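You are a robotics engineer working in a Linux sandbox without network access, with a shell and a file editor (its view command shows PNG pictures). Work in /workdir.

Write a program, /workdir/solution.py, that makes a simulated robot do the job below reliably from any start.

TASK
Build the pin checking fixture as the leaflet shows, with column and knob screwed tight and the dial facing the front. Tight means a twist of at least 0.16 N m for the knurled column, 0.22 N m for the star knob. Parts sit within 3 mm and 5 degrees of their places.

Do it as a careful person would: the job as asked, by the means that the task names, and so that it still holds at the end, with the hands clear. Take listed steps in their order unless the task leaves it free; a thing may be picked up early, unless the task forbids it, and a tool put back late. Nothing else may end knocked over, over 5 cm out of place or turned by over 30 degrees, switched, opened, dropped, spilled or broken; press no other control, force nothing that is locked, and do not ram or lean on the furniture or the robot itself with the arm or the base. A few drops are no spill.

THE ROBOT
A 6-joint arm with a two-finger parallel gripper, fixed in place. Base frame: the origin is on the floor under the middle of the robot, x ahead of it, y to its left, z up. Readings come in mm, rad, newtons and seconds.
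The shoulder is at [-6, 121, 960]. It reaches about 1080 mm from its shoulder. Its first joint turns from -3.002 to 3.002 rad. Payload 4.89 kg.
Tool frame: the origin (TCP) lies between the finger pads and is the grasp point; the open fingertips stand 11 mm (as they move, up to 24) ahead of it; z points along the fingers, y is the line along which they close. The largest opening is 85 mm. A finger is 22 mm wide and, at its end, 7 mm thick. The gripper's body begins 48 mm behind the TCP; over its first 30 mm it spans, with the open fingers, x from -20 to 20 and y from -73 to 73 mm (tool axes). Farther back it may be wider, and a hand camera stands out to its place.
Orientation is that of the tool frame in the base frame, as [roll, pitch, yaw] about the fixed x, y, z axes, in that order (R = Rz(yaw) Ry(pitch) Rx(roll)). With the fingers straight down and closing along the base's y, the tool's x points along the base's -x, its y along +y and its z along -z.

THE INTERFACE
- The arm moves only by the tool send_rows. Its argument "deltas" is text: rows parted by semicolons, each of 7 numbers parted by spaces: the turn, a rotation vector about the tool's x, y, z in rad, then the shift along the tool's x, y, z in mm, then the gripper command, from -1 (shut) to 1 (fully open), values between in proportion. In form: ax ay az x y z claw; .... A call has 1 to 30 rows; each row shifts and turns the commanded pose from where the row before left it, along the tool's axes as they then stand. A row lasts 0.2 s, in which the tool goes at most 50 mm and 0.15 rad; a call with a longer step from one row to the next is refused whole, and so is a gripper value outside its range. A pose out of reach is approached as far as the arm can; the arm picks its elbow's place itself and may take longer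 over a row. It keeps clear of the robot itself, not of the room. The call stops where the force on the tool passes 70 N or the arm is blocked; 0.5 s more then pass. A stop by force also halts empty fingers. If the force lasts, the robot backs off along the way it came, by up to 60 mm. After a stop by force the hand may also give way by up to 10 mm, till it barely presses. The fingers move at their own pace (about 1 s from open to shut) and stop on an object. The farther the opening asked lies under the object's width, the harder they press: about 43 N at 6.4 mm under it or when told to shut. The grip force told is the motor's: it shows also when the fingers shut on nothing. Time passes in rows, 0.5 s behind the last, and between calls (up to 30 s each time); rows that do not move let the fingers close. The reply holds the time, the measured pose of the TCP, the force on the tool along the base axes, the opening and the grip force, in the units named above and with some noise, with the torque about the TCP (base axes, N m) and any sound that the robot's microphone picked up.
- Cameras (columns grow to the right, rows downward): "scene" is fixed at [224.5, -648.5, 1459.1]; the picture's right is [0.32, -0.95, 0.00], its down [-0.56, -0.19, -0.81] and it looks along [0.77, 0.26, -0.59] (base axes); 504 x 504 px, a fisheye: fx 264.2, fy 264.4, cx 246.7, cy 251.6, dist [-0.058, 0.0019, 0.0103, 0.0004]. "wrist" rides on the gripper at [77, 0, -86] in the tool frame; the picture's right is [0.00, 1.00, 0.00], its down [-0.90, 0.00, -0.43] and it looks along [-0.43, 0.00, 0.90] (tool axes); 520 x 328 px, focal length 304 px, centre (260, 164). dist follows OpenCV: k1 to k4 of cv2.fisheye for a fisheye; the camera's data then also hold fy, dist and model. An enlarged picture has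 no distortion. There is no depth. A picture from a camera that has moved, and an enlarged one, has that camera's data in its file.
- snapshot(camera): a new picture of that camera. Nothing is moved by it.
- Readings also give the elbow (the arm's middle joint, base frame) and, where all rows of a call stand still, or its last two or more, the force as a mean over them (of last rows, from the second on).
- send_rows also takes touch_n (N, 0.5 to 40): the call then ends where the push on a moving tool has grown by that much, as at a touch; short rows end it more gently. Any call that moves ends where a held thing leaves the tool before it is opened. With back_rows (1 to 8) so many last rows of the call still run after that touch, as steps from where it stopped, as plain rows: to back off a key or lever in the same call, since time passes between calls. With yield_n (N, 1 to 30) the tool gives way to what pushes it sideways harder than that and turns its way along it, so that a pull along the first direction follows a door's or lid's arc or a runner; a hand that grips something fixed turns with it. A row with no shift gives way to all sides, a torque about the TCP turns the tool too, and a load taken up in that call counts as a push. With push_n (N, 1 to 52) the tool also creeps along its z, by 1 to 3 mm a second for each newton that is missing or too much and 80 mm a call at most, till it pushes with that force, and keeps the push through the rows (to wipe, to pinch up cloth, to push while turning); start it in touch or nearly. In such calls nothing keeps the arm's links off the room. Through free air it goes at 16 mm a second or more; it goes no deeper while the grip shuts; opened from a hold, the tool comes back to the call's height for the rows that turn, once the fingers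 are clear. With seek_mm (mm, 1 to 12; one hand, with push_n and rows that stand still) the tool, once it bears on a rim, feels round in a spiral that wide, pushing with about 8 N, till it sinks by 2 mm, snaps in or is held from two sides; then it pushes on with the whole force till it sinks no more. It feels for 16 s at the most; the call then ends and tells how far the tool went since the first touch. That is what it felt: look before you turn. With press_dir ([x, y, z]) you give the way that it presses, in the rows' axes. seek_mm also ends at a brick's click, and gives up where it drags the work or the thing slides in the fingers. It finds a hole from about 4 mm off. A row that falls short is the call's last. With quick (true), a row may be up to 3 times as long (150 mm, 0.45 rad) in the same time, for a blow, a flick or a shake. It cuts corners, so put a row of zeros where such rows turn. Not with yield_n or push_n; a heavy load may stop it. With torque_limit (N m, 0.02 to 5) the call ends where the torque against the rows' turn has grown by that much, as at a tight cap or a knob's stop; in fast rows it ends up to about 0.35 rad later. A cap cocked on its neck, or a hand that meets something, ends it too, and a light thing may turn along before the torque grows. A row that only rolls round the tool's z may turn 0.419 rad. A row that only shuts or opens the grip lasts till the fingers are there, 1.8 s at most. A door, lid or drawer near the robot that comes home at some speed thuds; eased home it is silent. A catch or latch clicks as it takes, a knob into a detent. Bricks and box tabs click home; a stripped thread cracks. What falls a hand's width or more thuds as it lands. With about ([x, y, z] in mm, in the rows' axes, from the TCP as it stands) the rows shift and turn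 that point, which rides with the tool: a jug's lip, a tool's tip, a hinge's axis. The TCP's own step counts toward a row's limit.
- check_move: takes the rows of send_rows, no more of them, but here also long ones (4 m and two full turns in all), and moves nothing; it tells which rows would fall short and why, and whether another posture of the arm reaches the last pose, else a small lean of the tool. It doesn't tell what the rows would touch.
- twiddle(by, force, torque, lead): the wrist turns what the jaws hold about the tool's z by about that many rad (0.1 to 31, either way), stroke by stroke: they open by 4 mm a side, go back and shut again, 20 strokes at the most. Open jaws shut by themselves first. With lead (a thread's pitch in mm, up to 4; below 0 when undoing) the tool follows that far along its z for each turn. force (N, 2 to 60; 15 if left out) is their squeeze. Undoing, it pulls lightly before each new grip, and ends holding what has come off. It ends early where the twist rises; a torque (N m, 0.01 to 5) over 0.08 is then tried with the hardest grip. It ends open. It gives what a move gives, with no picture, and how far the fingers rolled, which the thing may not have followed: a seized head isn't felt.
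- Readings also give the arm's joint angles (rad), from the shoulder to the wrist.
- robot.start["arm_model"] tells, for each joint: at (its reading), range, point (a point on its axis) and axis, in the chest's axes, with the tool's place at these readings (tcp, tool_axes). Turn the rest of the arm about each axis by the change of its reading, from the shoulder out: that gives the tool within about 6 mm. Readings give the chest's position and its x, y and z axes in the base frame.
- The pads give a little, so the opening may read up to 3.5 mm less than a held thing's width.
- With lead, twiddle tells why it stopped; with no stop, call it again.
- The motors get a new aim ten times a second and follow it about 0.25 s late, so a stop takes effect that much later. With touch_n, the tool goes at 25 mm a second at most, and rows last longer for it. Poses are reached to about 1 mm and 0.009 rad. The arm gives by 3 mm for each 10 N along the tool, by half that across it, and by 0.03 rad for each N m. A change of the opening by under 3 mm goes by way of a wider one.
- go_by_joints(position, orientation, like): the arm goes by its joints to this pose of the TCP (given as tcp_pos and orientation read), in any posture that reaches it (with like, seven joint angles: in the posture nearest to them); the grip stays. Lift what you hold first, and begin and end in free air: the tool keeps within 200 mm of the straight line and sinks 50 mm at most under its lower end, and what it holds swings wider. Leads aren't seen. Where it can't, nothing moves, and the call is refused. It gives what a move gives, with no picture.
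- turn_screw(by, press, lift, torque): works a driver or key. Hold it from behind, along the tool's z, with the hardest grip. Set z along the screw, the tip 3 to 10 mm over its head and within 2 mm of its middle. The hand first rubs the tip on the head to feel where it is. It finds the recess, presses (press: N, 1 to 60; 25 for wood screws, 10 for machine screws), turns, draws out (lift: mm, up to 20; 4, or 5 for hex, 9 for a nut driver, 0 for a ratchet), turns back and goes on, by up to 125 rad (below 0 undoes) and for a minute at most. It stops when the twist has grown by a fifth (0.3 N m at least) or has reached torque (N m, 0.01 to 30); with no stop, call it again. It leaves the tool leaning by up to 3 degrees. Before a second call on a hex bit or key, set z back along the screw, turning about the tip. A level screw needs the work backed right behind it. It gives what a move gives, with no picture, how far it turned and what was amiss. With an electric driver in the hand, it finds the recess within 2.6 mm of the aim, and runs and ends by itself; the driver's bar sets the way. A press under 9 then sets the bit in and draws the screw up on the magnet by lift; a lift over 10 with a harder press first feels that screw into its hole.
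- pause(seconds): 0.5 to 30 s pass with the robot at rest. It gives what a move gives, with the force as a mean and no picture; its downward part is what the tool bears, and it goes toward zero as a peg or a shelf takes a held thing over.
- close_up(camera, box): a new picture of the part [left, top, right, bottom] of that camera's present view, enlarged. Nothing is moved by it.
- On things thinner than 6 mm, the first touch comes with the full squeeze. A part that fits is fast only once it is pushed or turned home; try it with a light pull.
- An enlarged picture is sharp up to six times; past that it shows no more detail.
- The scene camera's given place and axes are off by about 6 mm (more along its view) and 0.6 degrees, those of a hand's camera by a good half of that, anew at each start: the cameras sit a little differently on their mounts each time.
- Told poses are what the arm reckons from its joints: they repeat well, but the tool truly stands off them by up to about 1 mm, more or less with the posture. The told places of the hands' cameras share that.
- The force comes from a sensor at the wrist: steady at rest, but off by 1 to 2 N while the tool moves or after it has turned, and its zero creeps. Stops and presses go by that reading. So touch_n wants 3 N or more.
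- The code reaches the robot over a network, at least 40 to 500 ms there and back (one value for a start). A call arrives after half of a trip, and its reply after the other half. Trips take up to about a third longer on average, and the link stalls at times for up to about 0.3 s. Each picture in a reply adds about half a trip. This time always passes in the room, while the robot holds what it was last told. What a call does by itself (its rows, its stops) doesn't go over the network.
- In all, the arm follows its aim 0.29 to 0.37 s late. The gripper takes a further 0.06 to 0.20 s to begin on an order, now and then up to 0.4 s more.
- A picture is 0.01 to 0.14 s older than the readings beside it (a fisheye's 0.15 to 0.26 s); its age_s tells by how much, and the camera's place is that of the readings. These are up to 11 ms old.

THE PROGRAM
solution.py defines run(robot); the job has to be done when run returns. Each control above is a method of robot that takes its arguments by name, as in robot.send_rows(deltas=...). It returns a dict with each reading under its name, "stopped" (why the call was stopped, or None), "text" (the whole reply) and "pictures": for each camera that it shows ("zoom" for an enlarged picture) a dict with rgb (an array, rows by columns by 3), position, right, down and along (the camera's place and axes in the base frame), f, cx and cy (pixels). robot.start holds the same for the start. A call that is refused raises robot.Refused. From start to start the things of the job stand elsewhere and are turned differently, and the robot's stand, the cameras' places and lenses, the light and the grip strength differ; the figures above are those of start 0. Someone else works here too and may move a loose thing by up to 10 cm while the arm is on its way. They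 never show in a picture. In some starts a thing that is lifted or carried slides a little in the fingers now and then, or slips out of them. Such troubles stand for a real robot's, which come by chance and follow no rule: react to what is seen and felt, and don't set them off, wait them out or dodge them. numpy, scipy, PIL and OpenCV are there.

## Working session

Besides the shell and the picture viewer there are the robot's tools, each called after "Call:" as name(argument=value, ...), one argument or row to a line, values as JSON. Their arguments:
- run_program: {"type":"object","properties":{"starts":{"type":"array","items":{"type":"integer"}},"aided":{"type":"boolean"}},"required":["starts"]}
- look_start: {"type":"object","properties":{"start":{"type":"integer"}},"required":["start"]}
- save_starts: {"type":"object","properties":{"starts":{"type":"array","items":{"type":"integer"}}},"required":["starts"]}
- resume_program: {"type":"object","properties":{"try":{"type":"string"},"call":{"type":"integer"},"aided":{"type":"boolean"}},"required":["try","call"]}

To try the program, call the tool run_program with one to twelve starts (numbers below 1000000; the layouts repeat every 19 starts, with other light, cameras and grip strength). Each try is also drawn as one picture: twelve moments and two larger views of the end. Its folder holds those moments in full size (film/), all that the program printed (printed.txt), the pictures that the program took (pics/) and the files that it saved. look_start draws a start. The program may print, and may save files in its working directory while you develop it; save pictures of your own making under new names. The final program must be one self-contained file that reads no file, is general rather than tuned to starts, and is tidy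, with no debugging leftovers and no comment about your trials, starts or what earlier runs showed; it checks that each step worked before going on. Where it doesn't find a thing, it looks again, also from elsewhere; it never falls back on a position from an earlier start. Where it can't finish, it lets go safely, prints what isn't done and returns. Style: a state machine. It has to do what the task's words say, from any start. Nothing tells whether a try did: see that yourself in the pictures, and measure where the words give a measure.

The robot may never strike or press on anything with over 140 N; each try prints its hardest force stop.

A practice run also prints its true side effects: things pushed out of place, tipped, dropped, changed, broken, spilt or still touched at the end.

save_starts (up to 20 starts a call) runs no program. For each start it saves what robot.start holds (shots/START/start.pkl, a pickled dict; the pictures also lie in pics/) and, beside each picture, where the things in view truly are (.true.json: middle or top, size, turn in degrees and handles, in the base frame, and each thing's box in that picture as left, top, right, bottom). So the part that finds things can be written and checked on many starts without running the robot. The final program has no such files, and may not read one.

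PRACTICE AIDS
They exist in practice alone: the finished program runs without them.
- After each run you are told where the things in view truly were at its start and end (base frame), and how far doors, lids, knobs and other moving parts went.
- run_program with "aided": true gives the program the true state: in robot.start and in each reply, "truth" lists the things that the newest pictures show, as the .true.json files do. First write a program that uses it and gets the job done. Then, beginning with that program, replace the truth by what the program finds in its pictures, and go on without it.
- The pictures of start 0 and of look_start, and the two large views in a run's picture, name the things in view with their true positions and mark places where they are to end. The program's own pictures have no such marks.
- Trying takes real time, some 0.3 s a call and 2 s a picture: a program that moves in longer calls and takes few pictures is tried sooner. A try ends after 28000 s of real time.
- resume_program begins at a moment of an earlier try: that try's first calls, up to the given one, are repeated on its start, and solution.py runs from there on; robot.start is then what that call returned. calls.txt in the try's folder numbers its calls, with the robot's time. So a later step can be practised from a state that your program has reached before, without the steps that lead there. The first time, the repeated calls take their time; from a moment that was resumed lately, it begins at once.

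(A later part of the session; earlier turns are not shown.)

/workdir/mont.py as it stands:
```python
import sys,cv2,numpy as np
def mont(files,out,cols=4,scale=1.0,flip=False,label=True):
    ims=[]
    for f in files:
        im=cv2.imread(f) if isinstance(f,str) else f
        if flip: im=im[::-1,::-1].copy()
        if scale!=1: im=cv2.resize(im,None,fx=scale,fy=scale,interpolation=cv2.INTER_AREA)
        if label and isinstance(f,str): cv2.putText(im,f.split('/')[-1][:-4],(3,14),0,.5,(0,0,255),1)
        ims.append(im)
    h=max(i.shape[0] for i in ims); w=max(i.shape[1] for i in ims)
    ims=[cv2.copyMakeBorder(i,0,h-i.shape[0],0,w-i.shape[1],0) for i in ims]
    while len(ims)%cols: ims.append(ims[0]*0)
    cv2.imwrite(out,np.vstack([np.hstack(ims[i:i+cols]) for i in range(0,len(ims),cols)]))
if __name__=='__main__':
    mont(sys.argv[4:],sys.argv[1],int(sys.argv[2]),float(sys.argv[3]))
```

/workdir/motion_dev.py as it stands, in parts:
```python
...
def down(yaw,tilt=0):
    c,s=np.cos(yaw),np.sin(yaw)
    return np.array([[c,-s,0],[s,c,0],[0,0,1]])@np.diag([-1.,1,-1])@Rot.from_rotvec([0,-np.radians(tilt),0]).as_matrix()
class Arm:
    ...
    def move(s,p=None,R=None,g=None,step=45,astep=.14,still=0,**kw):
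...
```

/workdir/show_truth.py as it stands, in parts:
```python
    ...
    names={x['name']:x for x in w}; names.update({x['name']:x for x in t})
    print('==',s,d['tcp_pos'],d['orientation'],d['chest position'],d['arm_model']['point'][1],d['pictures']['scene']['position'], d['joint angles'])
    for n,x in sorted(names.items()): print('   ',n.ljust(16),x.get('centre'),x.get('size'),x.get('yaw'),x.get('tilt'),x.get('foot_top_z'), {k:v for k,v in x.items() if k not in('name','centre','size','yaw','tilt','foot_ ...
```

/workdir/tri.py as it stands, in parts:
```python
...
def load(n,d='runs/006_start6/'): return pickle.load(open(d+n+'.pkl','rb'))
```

View /workdir/pics/m.png

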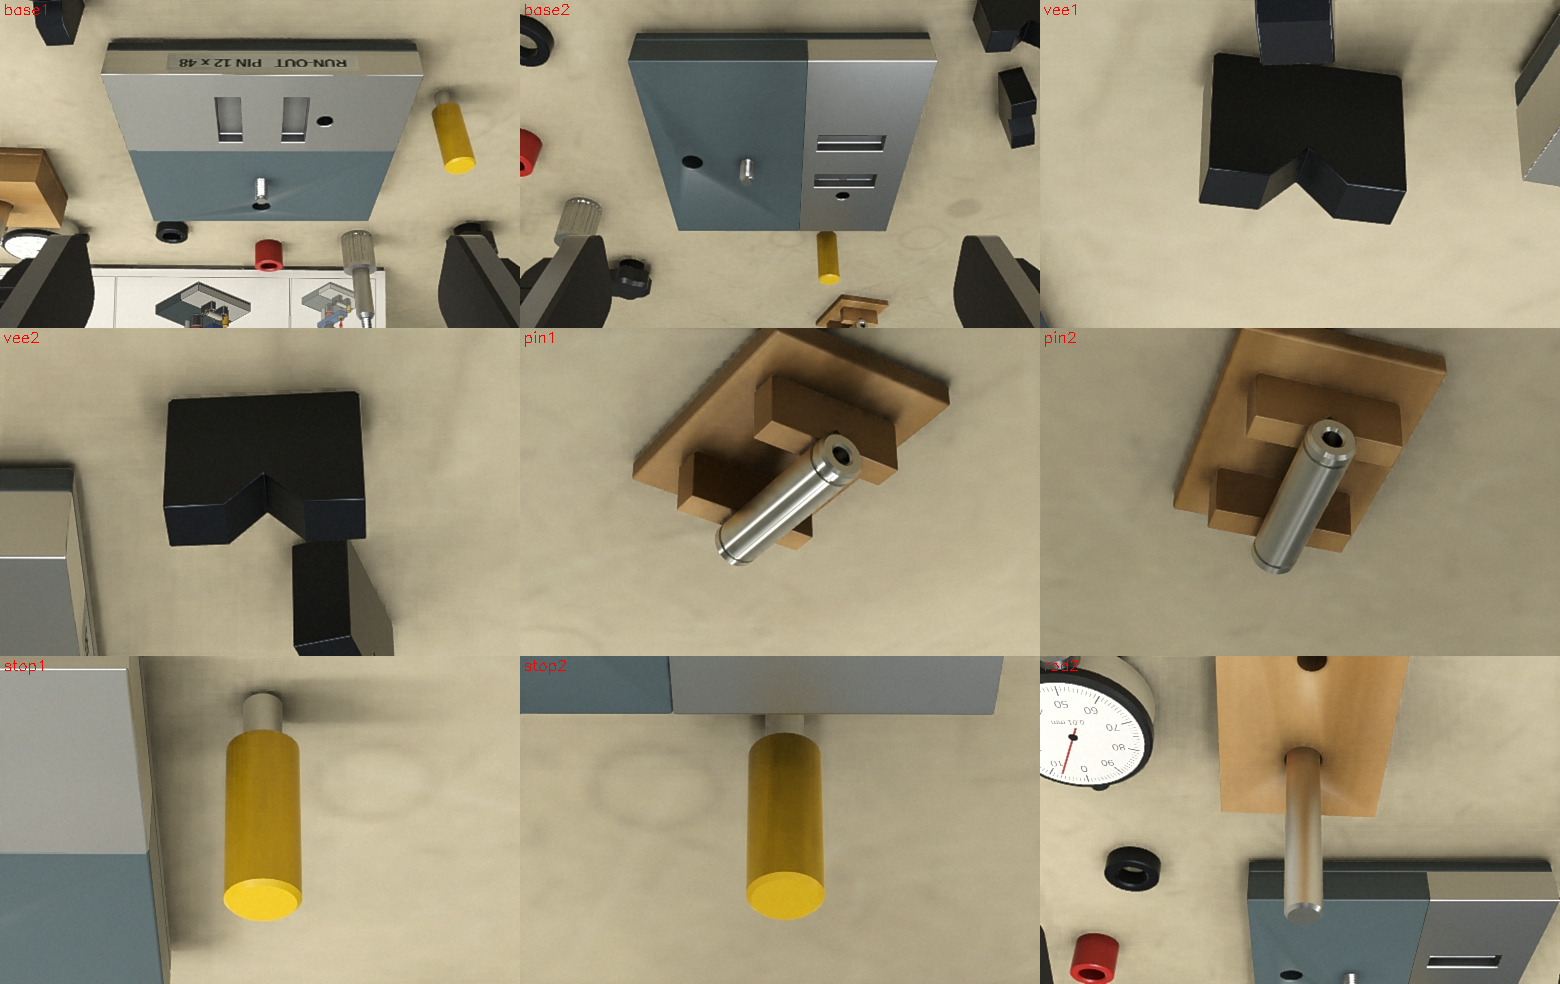

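```bash
cd /workdir; cat > src/a_geom.py <<'E'
import itertools
import math

import cv2
import numpy as np
from scipy.spatial import ConvexHull
from scipy.spatial.transform import Rotation

UP = np.array([0.0, 0.0, 1.0])


# ---------------------------------------------------------------- geometry

def shift(x=0.0, y=0.0, z=0.0):
    pose = np.eye(4)
    pose[:3, 3] = x, y, z
    return pose


def turn(x=0.0, y=0.0, z=0.0):
    """The pose that turns by a rotation vector."""
    pose = np.eye(4)
    pose[:3, :3] = cv2.Rodrigues(np.array([x, y, z], float))[0]
    return pose


def inverse(pose):
    result = np.eye(4)
    result[:3, :3] = pose[:3, :3].T
    result[:3, 3] = -pose[:3, :3].T @ pose[:3, 3]
    return result


def apply(pose, points):
    return np.asarray(points, float) @ pose[:3, :3].T + pose[:3, 3]


def turn_vector(pose):
    return Rotation.from_matrix(pose[:3, :3]).as_rotvec()


def heading(pose):
    return math.atan2(pose[1, 0], pose[0, 0])


def wrap(angle):
    return (angle + math.pi) % (2 * math.pi) - math.pi


def norm(vector):
    return float(np.linalg.norm(vector))


def circle(radius, x=0.0, y=0.0, z=0.0, count=40):
    angles = np.arange(count) * 2 * math.pi / count
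    return np.c_[x + radius * np.cos(angles), y + radius * np.sin(angles), np.full(count, float(z))]


def rectangle(width, depth, x=0.0, y=0.0, z=0.0):
    return np.array([[x + i * width / 2, y + j * depth / 2, z] for i, j in ((-1, -1), (1, -1), (1, 1), (-1, 1))])


def box(width, depth, bottom, top, x=0.0, y=0.0):
    return np.vstack([rectangle(width, depth, x, y, bottom), rectangle(width, depth, x, y, top)])


def cylinder(radius, bottom, top, chamfers=(0, 0), x=0.0, y=0.0):
    rings = {(radius - chamfers[0], bottom), (radius, bottom + chamfers[0]),
             (radius, top - chamfers[1]), (radius - chamfers[1], top)}
    return np.vstack([circle(r, x, y, z) for r, z in sorted(rings)])


class Shape:
    """A union of convex pieces, with flat loops (rims, borders) that show on its faces."""

    def __init__(self, pieces, loops=()):
        self.pieces = [np.asarray(piece, float) for piece in pieces]
        self.loops = [(np.asarray(points, float), np.asarray(normal, float)) for points, normal in loops]
        self.points = np.vstack(self.pieces)
        self.middle = (self.points.min(0) + self.points.max(0)) / 2
        self.radius = np.linalg.norm(self.points - self.middle, axis=1).max()
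        self.planes = None

    def distance(self, points):
        """A lower bound of each point's distance from the shape; below zero inside."""
        if self.planes is None:
            self.planes = [np.unique(ConvexHull(piece).equations.round(4), axis=0) for piece in self.pieces]
        return np.min([(points @ p[:, :3].T + p[:, 3]).max(1) for p in self.planes], axis=0)
E
cat > dev_fit.py <<'E'
exec(open('/workdir/src/a_geom.py').read())
import pickle
np.set_printoptions(precision=2,suppress=True,linewidth=160)
class View:
    def __init__(s,pic):
        s.rgb=pic['rgb']; s.told=np.eye(4); A=np.c_[pic['right'],pic['down'],pic['along']]; U,_,V=np.linalg.svd(A); s.told[:3,:3]=U@V; s.told[:3,3]=pic['position']
        s.f=pic['f']; s.c=np.array([pic['cx'],pic['cy']]); s.pose=s.told
        s.img=cv2.GaussianBlur(s.rgb.astype(np.float32),(0,0),.7)
    def project(s,P,corr=None):
        q=apply(inverse(s.pose if corr is None else s.told@corr),P); return s.c+s.f*q[...,:2]/q[...,2:]
def inside(poly,q,m):
    e=np.roll(poly,-1,0)-poly; n=np.c_[e[:,1],-e[:,0]]/np.maximum(np.hypot(*e.T),1e-9)[:,None]
    return (q@n.T-(poly*n).sum(1)).max(1)<m
def walk(P,q,step):
    e=np.roll(q,-1,0)-q; L=np.hypot(*e.T); c=np.r_[0,np.cumsum(L)]; t=np.arange(step/2,c[-1],step); i=np.searchsorted(c,t)-1; f=(t-c[i])/L[i]
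    return i,f,np.c_[e[i,1],-e[i,0]]/L[i,None]
def edges(shape,T,v,step=3):
    out=[];hulls=[];off=0
    for p in shape.pieces:
        q=v.project(apply(T,p)); h=cv2.convexHull(q.astype(np.float32),returnPoints=False)[:,0]; hulls.append((h+off,p[h],q[h])); off+=len(p)
    for k,(h,P,q) in enumerate(hulls):
        i,f,n=walk(P,q,step); j=(i+1)%len(h); qq=q[i]*(1-f[:,None])+q[j]*f[:,None]; ok=np.ones(len(i),bool)
        for l,(_,_,q2) in enumerate(hulls):
            if l!=k: ok&=~inside(q2,qq+n*1.0,0)
        out.append((h[i][ok],h[j][ok],f[ok],n[ok]))
    for P,nn in shape.loops:
        W=apply(T,P); d=v.pose[:3,3]-W.mean(0)
        if d@(T[:3,:3]@nn)/norm(d)>.25:
            i,f,n=walk(P,v.project(W),step); out.append((i+off,(i+1)%len(P)+off,f,n))
        off+=len(P)
    return [np.concatenate(x) for x in zip(*out)]
def allpts(shape): return np.vstack([shape.points]+[l[0] for l in shape.loops])
def search(v,q,n,rng):
    s=np.arange(-rng-1,rng+1.01,.5); t=np.c_[-n[:,1],n[:,0]]
    prof=0
    for k in (-1,0,1):
        m=(q[:,None]+s[None,:,None]*n[:,None]+k*t[:,None]-OFF).astype(np.float32)
        prof=prof+cv2.remap(v.img,m,None,cv2.INTER_LINEAR,borderMode=cv2.BORDER_REPLICATE)/3
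    g=np.linalg.norm(prof[:,2:]-prof[:,:-2],axis=2); s=s[1:-1]
    pk=(g[:,1:-1]>=g[:,2:])&(g[:,1:-1]>g[:,:-2]); sc=np.sqrt(g[:,1:-1])*pk*np.exp(-.5*(s[1:-1]/rng*1.3)**2)
    k=sc.argmax(1)+1; r=np.arange(len(k)); a,b,c=g[r,k-1],g[r,k],g[r,k+1]
    d=s[k]+.25*(a-c)/np.minimum(a-2*b+c,-1e-6)
    h,w=v.img.shape[:2]; ok=(sc.max(1)>2)&(q[:,0]>3)&(q[:,0]<w-3)&(q[:,1]>3)&(q[:,1]<h-3)
    return d,np.minimum(b/20,1)*ok
OFF=0.5
def corr(x): return shift(*x[:3])@turn(*(x[3:]/200))
def fit(items,x0,sig,rngs=(12,8,6,4,3,2,2,2),verbose=True):
    """items(x)-> list of (shape,T,view,corr)"""
    x=np.array(x0,float); x0=x.copy(); sig=np.array(sig,float)
    for rng in rngs:
        obs=[]
        for sh,T,v,c in items(x):
            v.pose=v.told@c; i,j,f,n=edges(sh,T,v); A=allpts(sh); q=v.project(apply(T,A[i]*(1-f[:,None])+A[j]*f[:,None])); d,w=search(v,q,n,rng); obs.append((i,j,f,n,q+d[:,None]*n,w))
        def res(x):
            o=[]
            for (sh,T,v,c),(i,j,f,n,t,w) in zip(items(x),obs):
                A=allpts(sh); o.append(((v.project(apply(T,A[i]*(1-f[:,None])+A[j]*f[:,None]),c)-t)*n).sum(1))
            return np.concatenate(o)
        w0=np.concatenate([o[-1] for o in obs]); r0=res(x); J=np.stack([(res(x+1e-3*e)-r0)/1e-3 for e in np.eye(len(x))],1); dx=np.zeros(len(x))
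        for it in range(6):
            r=r0+J@dx; w=w0/(1+(r/(rng*.25))**2)/4
            H=J.T@(J*w[:,None])+np.diag(1/sig**2); dx-=np.linalg.solve(H,J.T@(w*r)+(x+dx-x0)/sig**2)
        x+=dx
    if verbose: print('  med|r|',np.median(abs(r[w0>0])).round(2),'frac',((abs(r)<1)&(w0>0)).mean().round(2))
    return x,np.sqrt(np.diag(np.linalg.inv(H)))
def draw(sh,T,v,im=None):
    im=v.rgb[:,:,::-1].copy() if im is None else im
    i,j,f,n=edges(sh,T,v,4); A=allpts(sh); q=v.project(apply(T,A[i]*(1-f[:,None])+A[j]*f[:,None]))-OFF
    for a in q:
        if 0<=a[0]<519 and 0<=a[1]<327: im[int(round(a[1])),int(round(a[0]))]=(0,255,0)
    return im
E
cat > measure.py <<'E'
from dev_fit import *
from mont import mont
import sys
V=lambda n:[View(pickle.load(open(f'runs/006_start6/{n}{i}.pkl','rb'))) for i in range(3)]
def cyl(r,b,t,ch=(0,0),x=0,y=0): return np.vstack([circle(a,x,y,z) for a,z in ((r-ch[0],b),(r,b+ch[0]),(r,t-ch[1]),(r-ch[1],t))])
def top(*l): return [(p,UP) for p in l]
def base(H=22,W=150,D=144,Wb=148,Db=142,hb=8,sy=20,ry=52,rr=6.4,vy=-38,vx=17,sw=13.2,sl=37,hx=-33,hr=4.5,by=-12):
    return Shape([box(Wb,Db,0,hb),box(W,D,hb,H)],top(circle(rr,0,ry,H),circle(hr,hx,vy,H),rectangle(sw,sl,vx,vy,H),rectangle(sw,sl,-vx,vy,H),rectangle(W,0,0,by,H)))
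def vee(w=12,l=36,h=26,a=7.5,d=7.5): return Shape([np.array([[x,s*y,z] for x in(-w/2,w/2) for y,z in((0,0),(l/2,0),(l/2,h),(a,h),(0,h-d))]) for s in(-1,1)])
def stop(r=7.5,h=49,p=11,rp=4,c=1.2,c0=.8): return Shape([cyl(rp,0,p,(.8,0)),cyl(r,p,h,(c0,c))])
def sleeve(r=12,h=20,b=7.5,c=.6): return Shape([cyl(r,0,h,(c,c))],top(circle(b,z=h)))
def washer(r=13,h=9,b=8,c=.6): return Shape([cyl(r,0,h,(c,c))])
def bush(r=10,h=22,p=13,rp=6,c=.6,b=4.5): return Shape([cyl(rp,0,p,(.8,0)),cyl(r,p,h,(c,c))])
def column(r=13,k=30,rs=7,hs=64,cs=3,rt=4,h=86): return Shape([cyl(r,0,k),cyl(rs,k,hs+cs,(0,cs)),cyl(rt,hs,h,(0,1))])
def knob(rh=10,hb=10,h=25,rl=5.5,dl=14,rc=15.7,c=2.2): return Shape([cyl(rh,0,hb),cyl(rc,hb,h,(0,c))]+[cyl(rl,hb,h,(0,c),dl*np.cos(a),dl*np.sin(a)) for a in np.arange(6)*np.pi/3])
def arm(w=28,l=117,h=14,y0=-45,y1=13,y2=45,r0=6.5,r1=7.5,r2=6.5): return Shape([box(w,l,0,h)],top(circle(r0,0,y0,h),circle(r1,0,y1,h),circle(r2,0,y2,h)))
lay=turn(x=-np.pi/2)
def dial(R=28,Rb=27,hb=16,h=20,zs=9,rs=4,ls=56,rp=2,lp=78,rc=6,lc=32,rk=4,lk=36,rf=25.5):
    f=lambda c: apply(shift(z=zs)@lay,c)
    return Shape([cyl(Rb,0,hb),cyl(R,hb,h,(0,.5)),f(cyl(rs,-ls,-25,(1.5,0))),f(cyl(rp,-lp,-ls+1,(1.2,0))),f(cyl(rc,-lc,-25)),f(cyl(rk,25,lk,(0,.5)))],top(circle(rf,z=h)))
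def cradle(W=70,D=50,hp=6,sx=17,sw=8,sl=32,hs=20,zp=23.5,rp=6,lp=24):
    return Shape([box(W,D,0,hp),box(sw,sl,hp,hs,sx),box(sw,sl,hp,hs,-sx),apply(shift(z=zp)@turn(y=np.pi/2),cyl(rp,-lp,lp,(.8,.8)))])
def block(W=220,D=60,h=30,H=54,xs=50,xh=80,rh=4.6,xr=-80,top_=91,x1=20,x2=-25,r1=6.5,r2=4.5): return Shape([box(W,D,0,h),box(W/2-xs,D,h,H,(W/2+xs)/2),cyl(6,h,top_,(0,1),xr)],top(circle(rh,xh,0,H),circle(r1,x1,0,h),circle(r2,x2,0,h)))
T0={'base':(594,110,-90),'vee':(485,22,-86),'stop':(561,209,0),'sleeve':(755,117,0),'washer':(721,39,0),'bush':(633,-292,0),'column':(739,190,0),'knob':(724,279,87),'arm':(434,-77,-157),'dial':(723,-64,1),'cradle':(524,377,-108),'block':(636,-138,-93)}
def P(x): return shift(x[0],x[1],740)@turn(z=np.radians(x[2]))
import inspect
views={n:V({'cradle':'pin'}.get(n,n)) for n in T0}
cn=['base','vee','stop','sleeve','washer','bush','arm']
sh={n:globals()[n]() for n in T0}
x,e=fit(lambda x:[(sh[n],P(x[6+3*k:]),v,corr(x[:6])) for k,n in enumerate(cn) for v in views[n]],[0]*6+[c for n in cn for c in T0[n]],[4,4,4,2,2,2]+[2]*(3*len(cn)),(25,20,15,10,8,6,4,3,2,2))
print(x[:6],e[:6]); print(x[6:].reshape(-1,3)); C=corr(x[:6]); ims=[]
for n in T0:
    fn=globals()[n]; d={k:p.default for k,p in inspect.signature(fn).parameters.items()}; vs=views[n]
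    print(n)
    x,e=fit(lambda x:[(fn(),P(x),v,C) for v in vs],T0[n],[2,2,2],(10,8,6,4,3),False)
    x,e=fit(lambda x:[(fn(*x[12:]),P(x),v,C@shift(*x[3+3*i:6+3*i])) for i,v in enumerate(vs)],[*x,*[0]*9,*d.values()],[2,2,2]+[.08]*9+[2]*len(d),(12,10,8,6,4,3,2,2))
    print('  ',x[:3],'|',' '.join('%s=%.2f(%.2f)'%t for t in zip(d,x[12:],e[12:])))
    ims+=[draw(fn(*x[12:]),P(x),v) for v in vs]
pickle.dump(ims,open('/tmp/ims.pkl','wb'))
mont([ims[i] for i in (1,2,19,22,28,29,30,31,32,33,34,35)],'pics/m.png',3,1)
E
time python3 measure.py
```

```text
  med|r| 0.53 frac 0.65
[-1.2   1.05 -3.4  -2.18  0.25 -0.49] [0.16 0.15 0.15 0.1  0.11 0.36]
[[ 593.14  110.01  -89.84]
 [ 484.14   21.81  -85.94]
 [ 560.18  208.48   -0.29]
 [ 754.45  116.58   -0.19]
 [ 720.76   38.26    0.04]
 [ 632.46 -292.61   -0.1 ]
 [ 433.77  -77.68 -156.85]]
base
  med|r| 0.19 frac 0.98
   [593.39 109.47 -89.91] | H=23.52(0.11) W=150.25(0.18) D=144.50(0.17) Wb=146.78(0.33) Db=146.73(0.38) hb=7.56(0.85) sy=20.00(2.00) ry=52.13(0.30) rr=6.08(0.21) vy=-38.48(0.18) vx=17.09(0.10) sw=13.36(0.20) sl=36.81(0.35) hx=-32.65(0.34) hr=4.17(0.25) by=-12.09(0.10)
vee
  med|r| 0.22 frac 0.95
   [484.17  21.76 -85.93] | w=11.93(0.07) l=35.94(0.06) h=25.70(0.08) a=7.12(0.17) d=7.10(0.17)
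stop
  med|r| 0.2 frac 0.94
   [560.18 208.45  -0.67] | r=7.47(0.03) h=48.85(0.37) p=11.41(1.42) rp=4.09(0.09) c=1.11(0.46) c0=1.21(1.42)
sleeve
  med|r| 0.21 frac 0.94
   [754.47 116.56  -0.71] | r=12.03(0.02) h=19.84(0.09) b=8.09(0.02) c=0.40(0.08)
washer
  med|r| 0.11 frac 0.97
   [720.78  38.24  -0.03] | r=13.02(0.02) h=8.62(0.16) b=8.00(2.00) c=0.27(0.10)
bush
  med|r| 0.26 frac 0.78
   [ 632.46 -292.44    0.06] | r=9.60(0.03) h=21.86(0.36) p=12.30(0.46) rp=6.03(0.06) c=-0.00(0.45) b=4.50(2.00)
column
  med|r| 0.24 frac 0.92
   [738.27 189.91  -0.24] | r=13.13(0.06) k=29.77(0.23) rs=7.01(0.07) hs=66.36(0.35) cs=3.00(2.00) rt=3.96(0.08) h=86.23(0.19)
knob
  med|r| 0.46 frac 0.72
   [723.42 278.48  87.26] | rh=11.18(0.09) hb=10.85(0.13) h=25.30(0.32) rl=6.20(0.13) dl=13.71(0.15) rc=16.76(0.07) c=3.28(0.36)
arm
  med|r| 0.28 frac 0.89
   [ 433.51  -77.58 -156.88] | w=27.58(0.07) l=116.52(0.17) h=13.41(0.11) y0=-44.82(0.16) y1=13.51(0.17) y2=45.65(0.18) r0=6.09(0.10) r1=7.11(0.11) r2=6.34(0.12)
dial
  med|r| 0.22 frac 0.79
   [722.05 -64.97   1.51] | R=28.01(0.05) Rb=26.15(0.13) hb=14.78(0.66) h=19.94(0.10) zs=8.14(0.13) rs=3.88(0.07) ls=54.46(0.29) rp=0.77(0.07) lp=77.64(0.58) rc=5.82(0.26) lc=31.37(0.30) rk=3.86(0.15) lk=37.29(0.23) rf=25.25(0.04)
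cradle
  med|r| 0.29 frac 0.81
   [ 523.56  376.16 -107.52] | W=69.60(0.11) D=50.12(0.09) hp=5.43(0.15) sx=18.14(0.14) sw=7.78(0.37) sl=35.93(0.23) hs=19.79(0.16) zp=23.41(0.25) rp=6.01(0.15) lp=22.01(0.30)
block
  med|r| 0.29 frac 0.79
   [ 635.68 -138.93  -93.12] | W=220.38(0.24) D=59.87(0.13) h=25.88(0.18) H=53.77(0.18) xs=44.71(1.27) xh=76.15(0.35) rh=4.48(0.20) xr=-80.33(0.19) top_=90.39(0.37) x1=21.57(1.38) x2=-25.43(0.97) r1=5.05(1.30) r2=4.82(0.93)
real	0m6.890s
user	0m7.883s
sys	0m0.277s
```

View /workdir/pics/m.png

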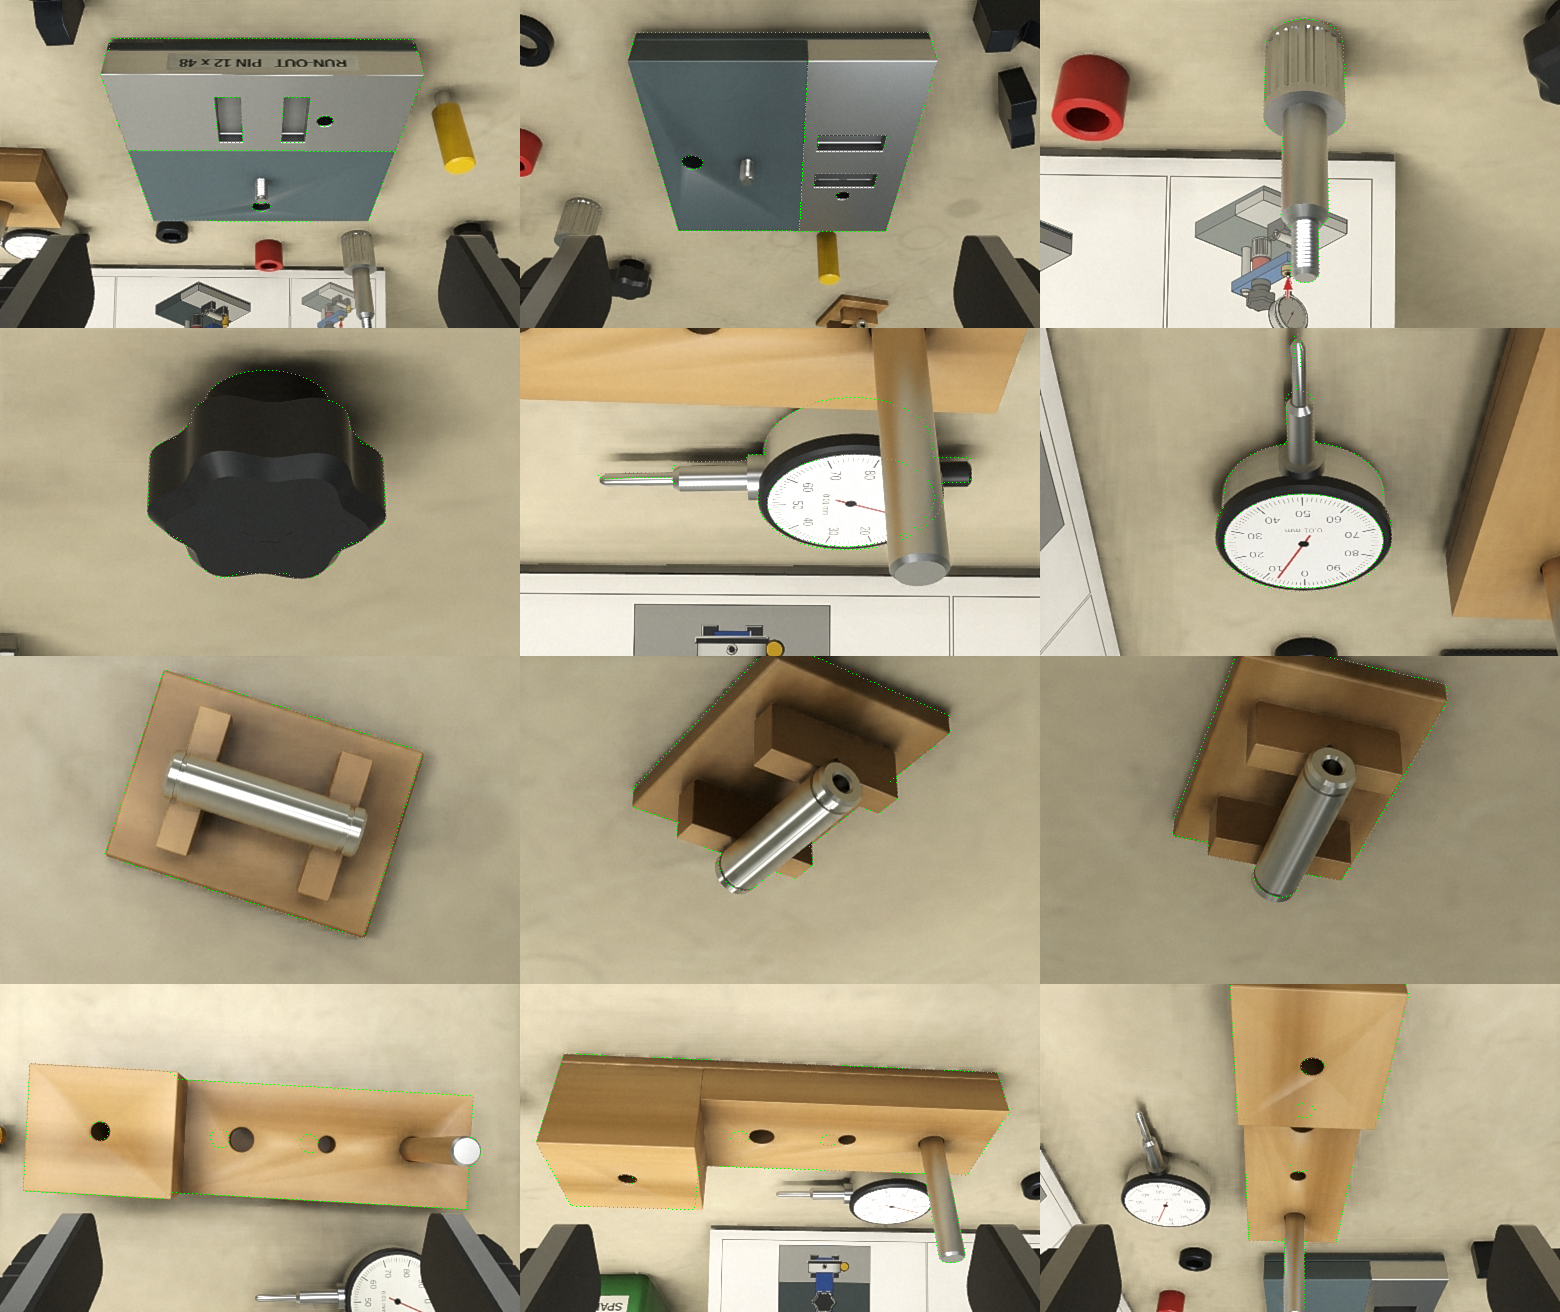

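```bash
cd /workdir
cat motion_dev.py > solution.py; cat >> solution.py <<'E'
def run(robot):
    a=Arm(robot); pics=[]
    spots=[(330,0),(330,420),(610,420),(610,0)]
    for x,y in spots:
        a.move([x,y,1125],down(0,8),still=2)
        if np.linalg.norm(a.p-[x,y,1125])>3: print('short',x,y,a.p)
        for b in ([0,0,325,205],[195,0,520,205]):
            r=robot.close_up(camera='wrist',box=b); pic=r['pictures']['zoom']; pic['tcp']=a.p; pic['R']=a.R; pic['truth']=r.get('truth'); pics.append(pic)
    pickle.dump(pics,open('survey.pkl','wb'))
E
```

```text
(no output)
```

Call:
run_program(
  starts=[0,1,2,3,4,5,6,7,8,9],
  aided=true,
)

```text
start 0: the program ran to its end; ended at 15 s after 12 calls; force stops 0; side effects: none; picture: runs/007_start0/film.png
truly, at the start (base frame, mm): fixture base middle [707.0, 178.0, 759.0], turned -88.0 degrees; vee block middle [643.0, 293.0, 753.0], turned -108.0 degrees; reference pin middle [522.0, 421.0, 763.0], turned 13.0 degrees; guide rod middle [716.0, 40.0, 788.0], turned -81.0 degrees; height sleeve middle [612.0, 345.0, 750.0], turned -26.0 degrees; gauge arm middle [506.0, -152.0, 747.0], turned 65.0 degrees; dial gauge middle [626.0, -115.0, 750.0], turned 160.0 degrees; knurled column middle [765.0, 332.0, 783.0], turned 46.0 degrees; star knob middle [661.0, 556.0, 752.0], turned 60.0 degrees; pin cradle middle [522.0, 421.0, 750.0], turned -77.0 degrees
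truly, at the end (base frame, mm): fixture base middle [707.0, 178.0, 759.0], turned -88.0 degrees; vee block middle [643.0, 293.0, 753.0], turned -108.0 degrees; end stop middle [673.0, 60.0, 764.0], turned -103.0 degrees; guide rod middle [716.0, 40.0, 788.0], turned -81.0 degrees; height sleeve middle [612.0, 345.0, 750.0], turned -26.0 degrees; gauge arm middle [506.0, -152.0, 747.0], turned 65.0 degrees; brass bush middle [808.0, -108.0, 751.0], turned 7.0 degrees; dial gauge middle [626.0, -115.0, 750.0], turned 160.0 degrees; knurled column middle [765.0, 332.0, 783.0], turned 46.0 degrees; star knob middle [661.0, 556.0, 752.0], turned 60.0 degrees; parts block middle [728.0, -40.0, 767.0], turned -81.0 degrees

start 1: the program ran to its end; ended at 15 s after 12 calls; force stops 0; side effects: none; picture: runs/007_start1/film.png
truly, at the start (base frame, mm): fixture base middle [725.0, 133.0, 759.0], turned -164.0 degrees; vee block middle [469.0, 206.0, 753.0], turned -7.0 degrees; vee block middle [632.0, 531.0, 753.0], turned 95.0 degrees; reference pin middle [563.0, 421.0, 763.0], turned 7.0 degrees; end stop middle [530.0, 215.0, 764.0], turned -62.0 degrees; guide rod middle [722.0, -21.0, 788.0], turned -67.0 degrees; height sleeve middle [637.0, 253.0, 750.0], turned -170.0 degrees; gauge arm middle [589.0, -165.0, 747.0], turned -115.0 degrees; thick washer middle [673.0, 353.0, 744.0], turned 152.0 degrees; brass bush middle [518.0, 34.0, 751.0], turned -5.0 degrees; dial gauge middle [581.0, 7.0, 750.0], turned -8.0 degrees; knurled column middle [688.0, 300.0, 783.0], turned 56.0 degrees; star knob middle [773.0, 394.0, 752.0], turned 69.0 degrees; pin cradle middle [563.0, 421.0, 750.0], turned -83.0 degrees
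truly, at the end (base frame, mm): fixture base middle [725.0, 133.0, 759.0], turned -164.0 degrees; vee block middle [469.0, 206.0, 753.0], turned -7.0 degrees; vee block middle [632.0, 531.0, 753.0], turned 95.0 degrees; end stop middle [530.0, 215.0, 764.0], turned -62.0 degrees; guide rod middle [722.0, -21.0, 788.0], turned -67.0 degrees; height sleeve middle [637.0, 253.0, 750.0], turned -170.0 degrees; gauge arm middle [589.0, -165.0, 747.0], turned -115.0 degrees; thick washer middle [673.0, 353.0, 744.0], turned 152.0 degrees; brass bush middle [518.0, 34.0, 751.0], turned -5.0 degrees; dial gauge middle [581.0, 7.0, 750.0], turned -8.0 degrees; knurled column middle [688.0, 300.0, 783.0], turned 56.0 degrees; star knob middle [773.0, 394.0, 752.0], turned 69.0 degrees; parts block middle [754.0, -94.0, 767.0], turned -67.0 degrees

start 2: the program ran to its end; ended at 17 s after 12 calls; force stops 0; side effects: none; picture: runs/007_start2/film.png
truly, at the start (base frame, mm): fixture base middle [831.0, 247.0, 759.0], turned -5.0 degrees; vee block middle [687.0, 332.0, 753.0], turned -173.0 degrees; vee block middle [832.0, 422.0, 753.0], turned 158.0 degrees; reference pin middle [569.0, 625.0, 763.0], turned -8.0 degrees; end stop middle [609.0, 235.0, 764.0], turned -89.0 degrees; guide rod middle [815.0, 93.0, 788.0], turned -67.0 degrees; height sleeve middle [752.0, 415.0, 750.0], turned 24.0 degrees; gauge arm middle [712.0, 181.0, 747.0], turned 9.0 degrees; thick washer middle [899.0, 530.0, 744.0], turned -124.0 degrees; brass bush middle [690.0, 28.0, 751.0], turned 62.0 degrees; dial gauge middle [587.0, -22.0, 750.0], turned -13.0 degrees; knurled column middle [698.0, 461.0, 783.0], turned -49.0 degrees; star knob middle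 [739.0, 556.0, 752.0], turned -82.0 degrees; pin cradle middle [569.0, 625.0, 750.0], turned -98.0 degrees
truly, at the end (base frame, mm): fixture base middle [831.0, 247.0, 759.0], turned -5.0 degrees; vee block middle [687.0, 332.0, 753.0], turned -173.0 degrees; vee block middle [832.0, 422.0, 753.0], turned 158.0 degrees; end stop middle [609.0, 235.0, 764.0], turned -89.0 degrees; guide rod middle [815.0, 93.0, 788.0], turned -67.0 degrees; height sleeve middle [752.0, 415.0, 750.0], turned 24.0 degrees; gauge arm middle [712.0, 181.0, 747.0], turned 9.0 degrees; thick washer middle [899.0, 530.0, 744.0], turned -124.0 degrees; brass bush middle [690.0, 28.0, 751.0], turned 62.0 degrees; dial gauge middle [587.0, -22.0, 750.0], turned -13.0 degrees; knurled column middle [698.0, 461.0, 783.0], turned -49.0 degrees; star knob middle [739.0, 556.0, 752.0], turned -82.0 degrees; parts block middle [847.0, 19.0, 767.0], turned -67.0 degrees

start 3: the program ran to its end; ended at 10 s after 12 calls; force stops 0; side effects: none; picture: runs/007_start3/film.png
truly, at the start (base frame, mm): fixture base middle [566.0, 21.0, 759.0], turned 30.0 degrees; vee block middle [702.0, 440.0, 753.0], turned 53.0 degrees; vee block middle [531.0, 463.0, 753.0], turned 93.0 degrees; reference pin middle [517.0, 554.0, 763.0], turned -27.0 degrees; guide rod middle [723.0, 88.0, 788.0], turned -92.0 degrees; height sleeve middle [652.0, 388.0, 750.0], turned -34.0 degrees; gauge arm middle [884.0, -51.0, 747.0], turned -171.0 degrees; dial gauge middle [629.0, 280.0, 750.0], turned 33.0 degrees; knurled column middle [663.0, 494.0, 783.0], turned 32.0 degrees; star knob middle [660.0, 576.0, 752.0], turned -54.0 degrees
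truly, at the end (base frame, mm): fixture base middle [566.0, 21.0, 759.0], turned 30.0 degrees; vee block middle [702.0, 440.0, 753.0], turned 53.0 degrees; vee block middle [531.0, 463.0, 753.0], turned 93.0 degrees; reference pin middle [517.0, 554.0, 763.0], turned -27.0 degrees; end stop middle [754.0, 280.0, 764.0], turned 42.0 degrees; guide rod middle [723.0, 88.0, 788.0], turned -92.0 degrees; height sleeve middle [652.0, 388.0, 750.0], turned -34.0 degrees; gauge arm middle [884.0, -51.0, 747.0], turned -171.0 degrees; dial gauge middle [629.0, 280.0, 750.0], turned 33.0 degrees; knurled column middle [663.0, 494.0, 783.0], turned 32.0 degrees; star knob middle [660.0, 576.0, 752.0], turned -54.0 degrees; parts block middle [721.0, 8.0, 767.0], turned -92.0 degrees; blue plug middle [675.0, -227.0, 747.0], turned -90.0 degrees
short 330 0 [ 186.7  371.6 1058.5]
short 610 0 [ 608.1   -0.5 1127.4]

start 4: the program ran to its end; ended at 13 s after 12 calls; force stops 0; side effects: none; picture: runs/007_start4/film.png
truly, at the start (base frame, mm): fixture base middle [481.0, 290.0, 759.0], turned 56.0 degrees; vee block middle [525.0, 526.0, 753.0], turned -36.0 degrees; vee block middle [480.0, 468.0, 753.0], turned -71.0 degrees; reference pin middle [502.0, 603.0, 763.0], turned -19.0 degrees; end stop middle [493.0, -94.0, 764.0], turned -127.0 degrees; guide rod middle [550.0, 28.0, 788.0], turned -87.0 degrees; height sleeve middle [663.0, 240.0, 750.0], turned -117.0 degrees; gauge arm middle [647.0, 149.0, 747.0], turned 146.0 degrees; thick washer middle [700.0, 520.0, 744.0], turned -125.0 degrees; brass bush middle [748.0, 164.0, 751.0], turned -105.0 degrees; dial gauge middle [713.0, -11.0, 750.0], turned 1.0 degrees; knurled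 column middle [553.0, 474.0, 783.0], turned 99.0 degrees; star knob middle [726.0, 440.0, 752.0], turned 52.0 degrees
truly, at the end (base frame, mm): fixture base middle [481.0, 290.0, 759.0], turned 56.0 degrees; vee block middle [525.0, 526.0, 753.0], turned -36.0 degrees; vee block middle [480.0, 468.0, 753.0], turned -71.0 degrees; reference pin middle [502.0, 603.0, 763.0], turned -19.0 degrees; end stop middle [493.0, -94.0, 764.0], turned -127.0 degrees; guide rod middle [550.0, 28.0, 788.0], turned -87.0 degrees; height sleeve middle [663.0, 240.0, 750.0], turned -117.0 degrees; gauge arm middle [647.0, 149.0, 747.0], turned 146.0 degrees; thick washer middle [700.0, 520.0, 744.0], turned -125.0 degrees; brass bush middle [748.0, 164.0, 751.0], turned -105.0 degrees; dial gauge middle [713.0, -11.0, 750.0], turned 1.0 degrees; knurled column middle [553.0, 474.0, 783.0], turned 99.0 degrees; star knob middle [726.0, 440.0, 752.0], turned 52.0 degrees; parts block middle [554.0, -52.0, 767.0], turned -87.0 degrees; blue plug middle [625.0, -227.0, 747.0], turned -90.0 degrees

start 5: the program ran to its end; ended at 16 s after 12 calls; force stops 0; side effects: none; picture: runs/007_start5/film.png
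truly, at the start (base frame, mm): fixture base middle [751.0, 122.0, 759.0], turned -105.0 degrees; vee block middle [953.0, 310.0, 753.0], turned 139.0 degrees; vee block middle [577.0, 343.0, 753.0], turned -173.0 degrees; reference pin middle [596.0, 453.0, 763.0], turned 1.0 degrees; guide rod middle [777.0, -94.0, 788.0], turned -88.0 degrees; height sleeve middle [600.0, 239.0, 750.0], turned -168.0 degrees; gauge arm middle [573.0, -180.0, 747.0], turned 157.0 degrees; thick washer middle [624.0, 22.0, 744.0], turned 139.0 degrees; dial gauge middle [528.0, -37.0, 750.0], turned -136.0 degrees; knurled column middle [679.0, 356.0, 783.0], turned 111.0 degrees; star knob middle [715.0, 424.0, 752.0], turned -165.0 degrees; pin cradle middle [596.0, 453.0, 750.0], turned -89.0 degrees
truly, at the end (base frame, mm): fixture base middle [751.0, 122.0, 759.0], turned -105.0 degrees; vee block middle [953.0, 310.0, 753.0], turned 139.0 degrees; vee block middle [577.0, 343.0, 753.0], turned -173.0 degrees; reference pin middle [596.0, 453.0, 763.0], turned 1.0 degrees; end stop middle [775.0, -312.0, 764.0], turned 164.0 degrees; guide rod middle [777.0, -94.0, 788.0], turned -88.0 degrees; height sleeve middle [600.0, 239.0, 750.0], turned -168.0 degrees; gauge arm middle [573.0, -180.0, 747.0], turned 157.0 degrees; thick washer middle [624.0, 22.0, 744.0], turned 139.0 degrees; brass bush middle [843.0, -145.0, 751.0], turned 167.0 degrees; dial gauge middle [528.0, -37.0, 750.0], turned -136.0 degrees; knurled column middle [679.0, 356.0, 783.0], turned 111.0 degrees; star knob middle [715.0, 424.0, 752.0], turned -165.0 degrees; parts block middle [780.0, -174.0, 767.0], turned -88.0 degrees

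start 6: the program ran to its end; ended at 18 s after 12 calls; force stops 0; side effects: none; picture: runs/007_start6/film.png
truly, at the start (base frame, mm): fixture base middle [594.0, 110.0, 759.0], turned -90.0 degrees; vee block middle [485.0, 22.0, 753.0], turned -86.0 degrees; vee block middle [468.0, 77.0, 753.0], turned 19.0 degrees; reference pin middle [524.0, 377.0, 763.0], turned -18.0 degrees; end stop middle [561.0, 209.0, 764.0], turned -26.0 degrees; guide rod middle [641.0, -59.0, 788.0], turned -93.0 degrees; height sleeve middle [755.0, 117.0, 750.0], turned -156.0 degrees; gauge arm middle [434.0, -77.0, 747.0], turned -157.0 degrees; thick washer middle [721.0, 39.0, 744.0], turned -54.0 degrees; brass bush middle [633.0, -292.0, 751.0], turned 110.0 degrees; dial gauge middle [723.0, -85.0, 750.0], turned 1.0 degrees; knurled column middle [739.0, 190.0, 783.0], turned 142.0 degrees; star knob middle [724.0, 279.0, 752.0], turned 87.0 degrees; pin cradle middle [524.0, 377.0, 750.0], turned -108.0 degrees; leaflet middle [892.0, 15.0, 873.0], turned -91.0 degrees; parts block middle [636.0, -138.0, 767.0], turned -93.0 degrees
truly, at the end (base frame, mm): fixture base middle [594.0, 110.0, 759.0], turned -90.0 degrees; vee block middle [485.0, 22.0, 753.0], turned -86.0 degrees; vee block middle [468.0, 77.0, 753.0], turned 19.0 degrees; end stop middle [561.0, 209.0, 764.0], turned -26.0 degrees; guide rod middle [641.0, -59.0, 788.0], turned -93.0 degrees; height sleeve middle [755.0, 117.0, 750.0], turned -156.0 degrees; gauge arm middle [434.0, -77.0, 747.0], turned -157.0 degrees; thick washer middle [721.0, 39.0, 744.0], turned -54.0 degrees; brass bush middle [633.0, -292.0, 751.0], turned 110.0 degrees; dial gauge middle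 [723.0, -85.0, 750.0], turned 1.0 degrees; knurled column middle [739.0, 190.0, 783.0], turned 142.0 degrees; star knob middle [724.0, 279.0, 752.0], turned 87.0 degrees; parts block middle [636.0, -138.0, 767.0], turned -93.0 degrees; leaflet middle [892.0, 15.0, 873.0], turned -91.0 degrees

start 7: the program ran to its end; ended at 17 s after 12 calls; force stops 0; side effects: none; picture: runs/007_start7/film.png
truly, at the start (base frame, mm): fixture base middle [765.0, 202.0, 759.0], turned 110.0 degrees; vee block middle [654.0, 434.0, 753.0], turned 41.0 degrees; vee block middle [852.0, 482.0, 753.0], turned 96.0 degrees; reference pin middle [572.0, 449.0, 763.0], turned 28.0 degrees; end stop middle [556.0, 54.0, 764.0], turned -179.0 degrees; guide rod middle [791.0, 7.0, 788.0], turned -102.0 degrees; height sleeve middle [684.0, 518.0, 750.0], turned 75.0 degrees; gauge arm middle [632.0, -82.0, 747.0], turned -81.0 degrees; thick washer middle [509.0, 550.0, 744.0], turned 180.0 degrees; brass bush middle [597.0, 41.0, 751.0], turned 165.0 degrees; dial gauge middle [832.0, -97.0, 750.0], turned 165.0 degrees; knurled column middle [624.0, 275.0, 783.0], turned 72.0 degrees; star knob middle [689.0, 340.0, 752.0], turned 102.0 degrees; pin cradle middle [572.0, 449.0, 750.0], turned -62.0 degrees
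truly, at the end (base frame, mm): fixture base middle [765.0, 202.0, 759.0], turned 110.0 degrees; vee block middle [654.0, 434.0, 753.0], turned 41.0 degrees; vee block middle [852.0, 482.0, 753.0], turned 96.0 degrees; reference pin middle [572.0, 449.0, 763.0], turned 28.0 degrees; end stop middle [556.0, 54.0, 764.0], turned -179.0 degrees; guide rod middle [791.0, 7.0, 788.0], turned -102.0 degrees; height sleeve middle [684.0, 518.0, 750.0], turned 75.0 degrees; gauge arm middle [632.0, -82.0, 747.0], turned -81.0 degrees; brass bush middle [597.0, 41.0, 751.0], turned 165.0 degrees; dial gauge middle [832.0, -97.0, 750.0], turned 165.0 degrees; knurled column middle [624.0, 275.0, 783.0], turned 72.0 degrees; star knob middle [689.0, 340.0, 752.0], turned 102.0 degrees; parts block middle [775.0, -71.0, 767.0], turned -102.0 degrees

start 8: the program ran to its end; ended at 15 s after 12 calls; force stops 0; side effects: none; picture: runs/007_start8/film.png
truly, at the start (base frame, mm): fixture base middle [454.0, 459.0, 759.0], turned 24.0 degrees; vee block middle [423.0, 281.0, 753.0], turned -111.0 degrees; end stop middle [338.0, 124.0, 764.0], turned 119.0 degrees; guide rod middle [464.0, 75.0, 788.0], turned -72.0 degrees; gauge arm middle [638.0, 112.0, 747.0], turned 7.0 degrees; brass bush middle [701.0, 207.0, 751.0], turned 163.0 degrees; dial gauge middle [523.0, 252.0, 750.0], turned 134.0 degrees; knurled column middle [587.0, 397.0, 783.0], turned 115.0 degrees; star knob middle [692.0, 588.0, 752.0], turned 144.0 degrees; parts block middle [489.0, -1.0, 767.0], turned -72.0 degrees; blue plug middle [575.0, -177.0, 747.0], turned -90.0 degrees
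truly, at the end (base frame, mm): fixture base middle [454.0, 459.0, 759.0], turned 24.0 degrees; vee block middle [423.0, 281.0, 753.0], turned -111.0 degrees; end stop middle [338.0, 124.0, 764.0], turned 119.0 degrees; guide rod middle [464.0, 75.0, 788.0], turned -72.0 degrees; gauge arm middle [638.0, 112.0, 747.0], turned 7.0 degrees; brass bush middle [701.0, 207.0, 751.0], turned 163.0 degrees; dial gauge middle [523.0, 252.0, 750.0], turned 134.0 degrees; knurled column middle [587.0, 397.0, 783.0], turned 115.0 degrees; star knob middle [692.0, 588.0, 752.0], turned 144.0 degrees; parts block middle [489.0, -1.0, 767.0], turned -72.0 degrees; blue plug middle [575.0, -177.0, 747.0], turned -90.0 degrees; diameter gauge head middle [705.0, -265.0, 788.0], turned -90.0 degrees

start 9: the program ran to its end; ended at 14 s after 12 calls; force stops 0; side effects: none; picture: runs/007_start9/film.png
truly, at the start (base frame, mm): fixture base middle [544.0, 210.0, 759.0], turned -90.0 degrees; vee block middle [556.0, 566.0, 753.0], turned -5.0 degrees; vee block middle [586.0, 368.0, 753.0], turned -143.0 degrees; reference pin middle [426.0, 495.0, 763.0], turned -21.0 degrees; end stop middle [323.0, 72.0, 764.0], turned 158.0 degrees; guide rod middle [625.0, 12.0, 788.0], turned -92.0 degrees; height sleeve middle [665.0, 321.0, 750.0], turned 24.0 degrees; gauge arm middle [375.0, 150.0, 747.0], turned 111.0 degrees; thick washer middle [631.0, 90.0, 744.0], turned -61.0 degrees; dial gauge middle [477.0, 19.0, 750.0], turned -156.0 degrees; knurled column middle [701.0, 373.0, 783.0], turned 116.0 degrees; star knob middle [682.0, 506.0, 752.0], turned -46.0 degrees; pin cradle middle [426.0, 495.0, 750.0], turned -111.0 degrees
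truly, at the end (base frame, mm): fixture base middle [544.0, 210.0, 759.0], turned -90.0 degrees; vee block middle [556.0, 566.0, 753.0], turned -5.0 degrees; vee block middle [586.0, 368.0, 753.0], turned -143.0 degrees; reference pin middle [426.0, 495.0, 763.0], turned -21.0 degrees; end stop middle [323.0, 72.0, 764.0], turned 158.0 degrees; guide rod middle [625.0, 12.0, 788.0], turned -92.0 degrees; height sleeve middle [665.0, 321.0, 750.0], turned 24.0 degrees; gauge arm middle [375.0, 150.0, 747.0], turned 111.0 degrees; thick washer middle [631.0, 90.0, 744.0], turned -61.0 degrees; brass bush middle [690.0, -4.0, 751.0], turned -164.0 degrees; dial gauge middle [477.0, 19.0, 750.0], turned -156.0 degrees; knurled column middle [701.0, 373.0, 783.0], turned 116.0 degrees; star knob middle [682.0, 506.0, 752.0], turned -46.0 degrees; parts block middle [622.0, -68.0, 767.0], turned -92.0 degrees; leaflet middle [879.0, 190.0, 873.0], turned -83.0 degrees
```

```bash
cd /workdir; sed -i "s/print('short',x,y,a.p)/print('short',x,y,a.last['text']); a.move([x,y,1125],down(0,8),still=2)/" solution.py
```

```text
(no output)
```

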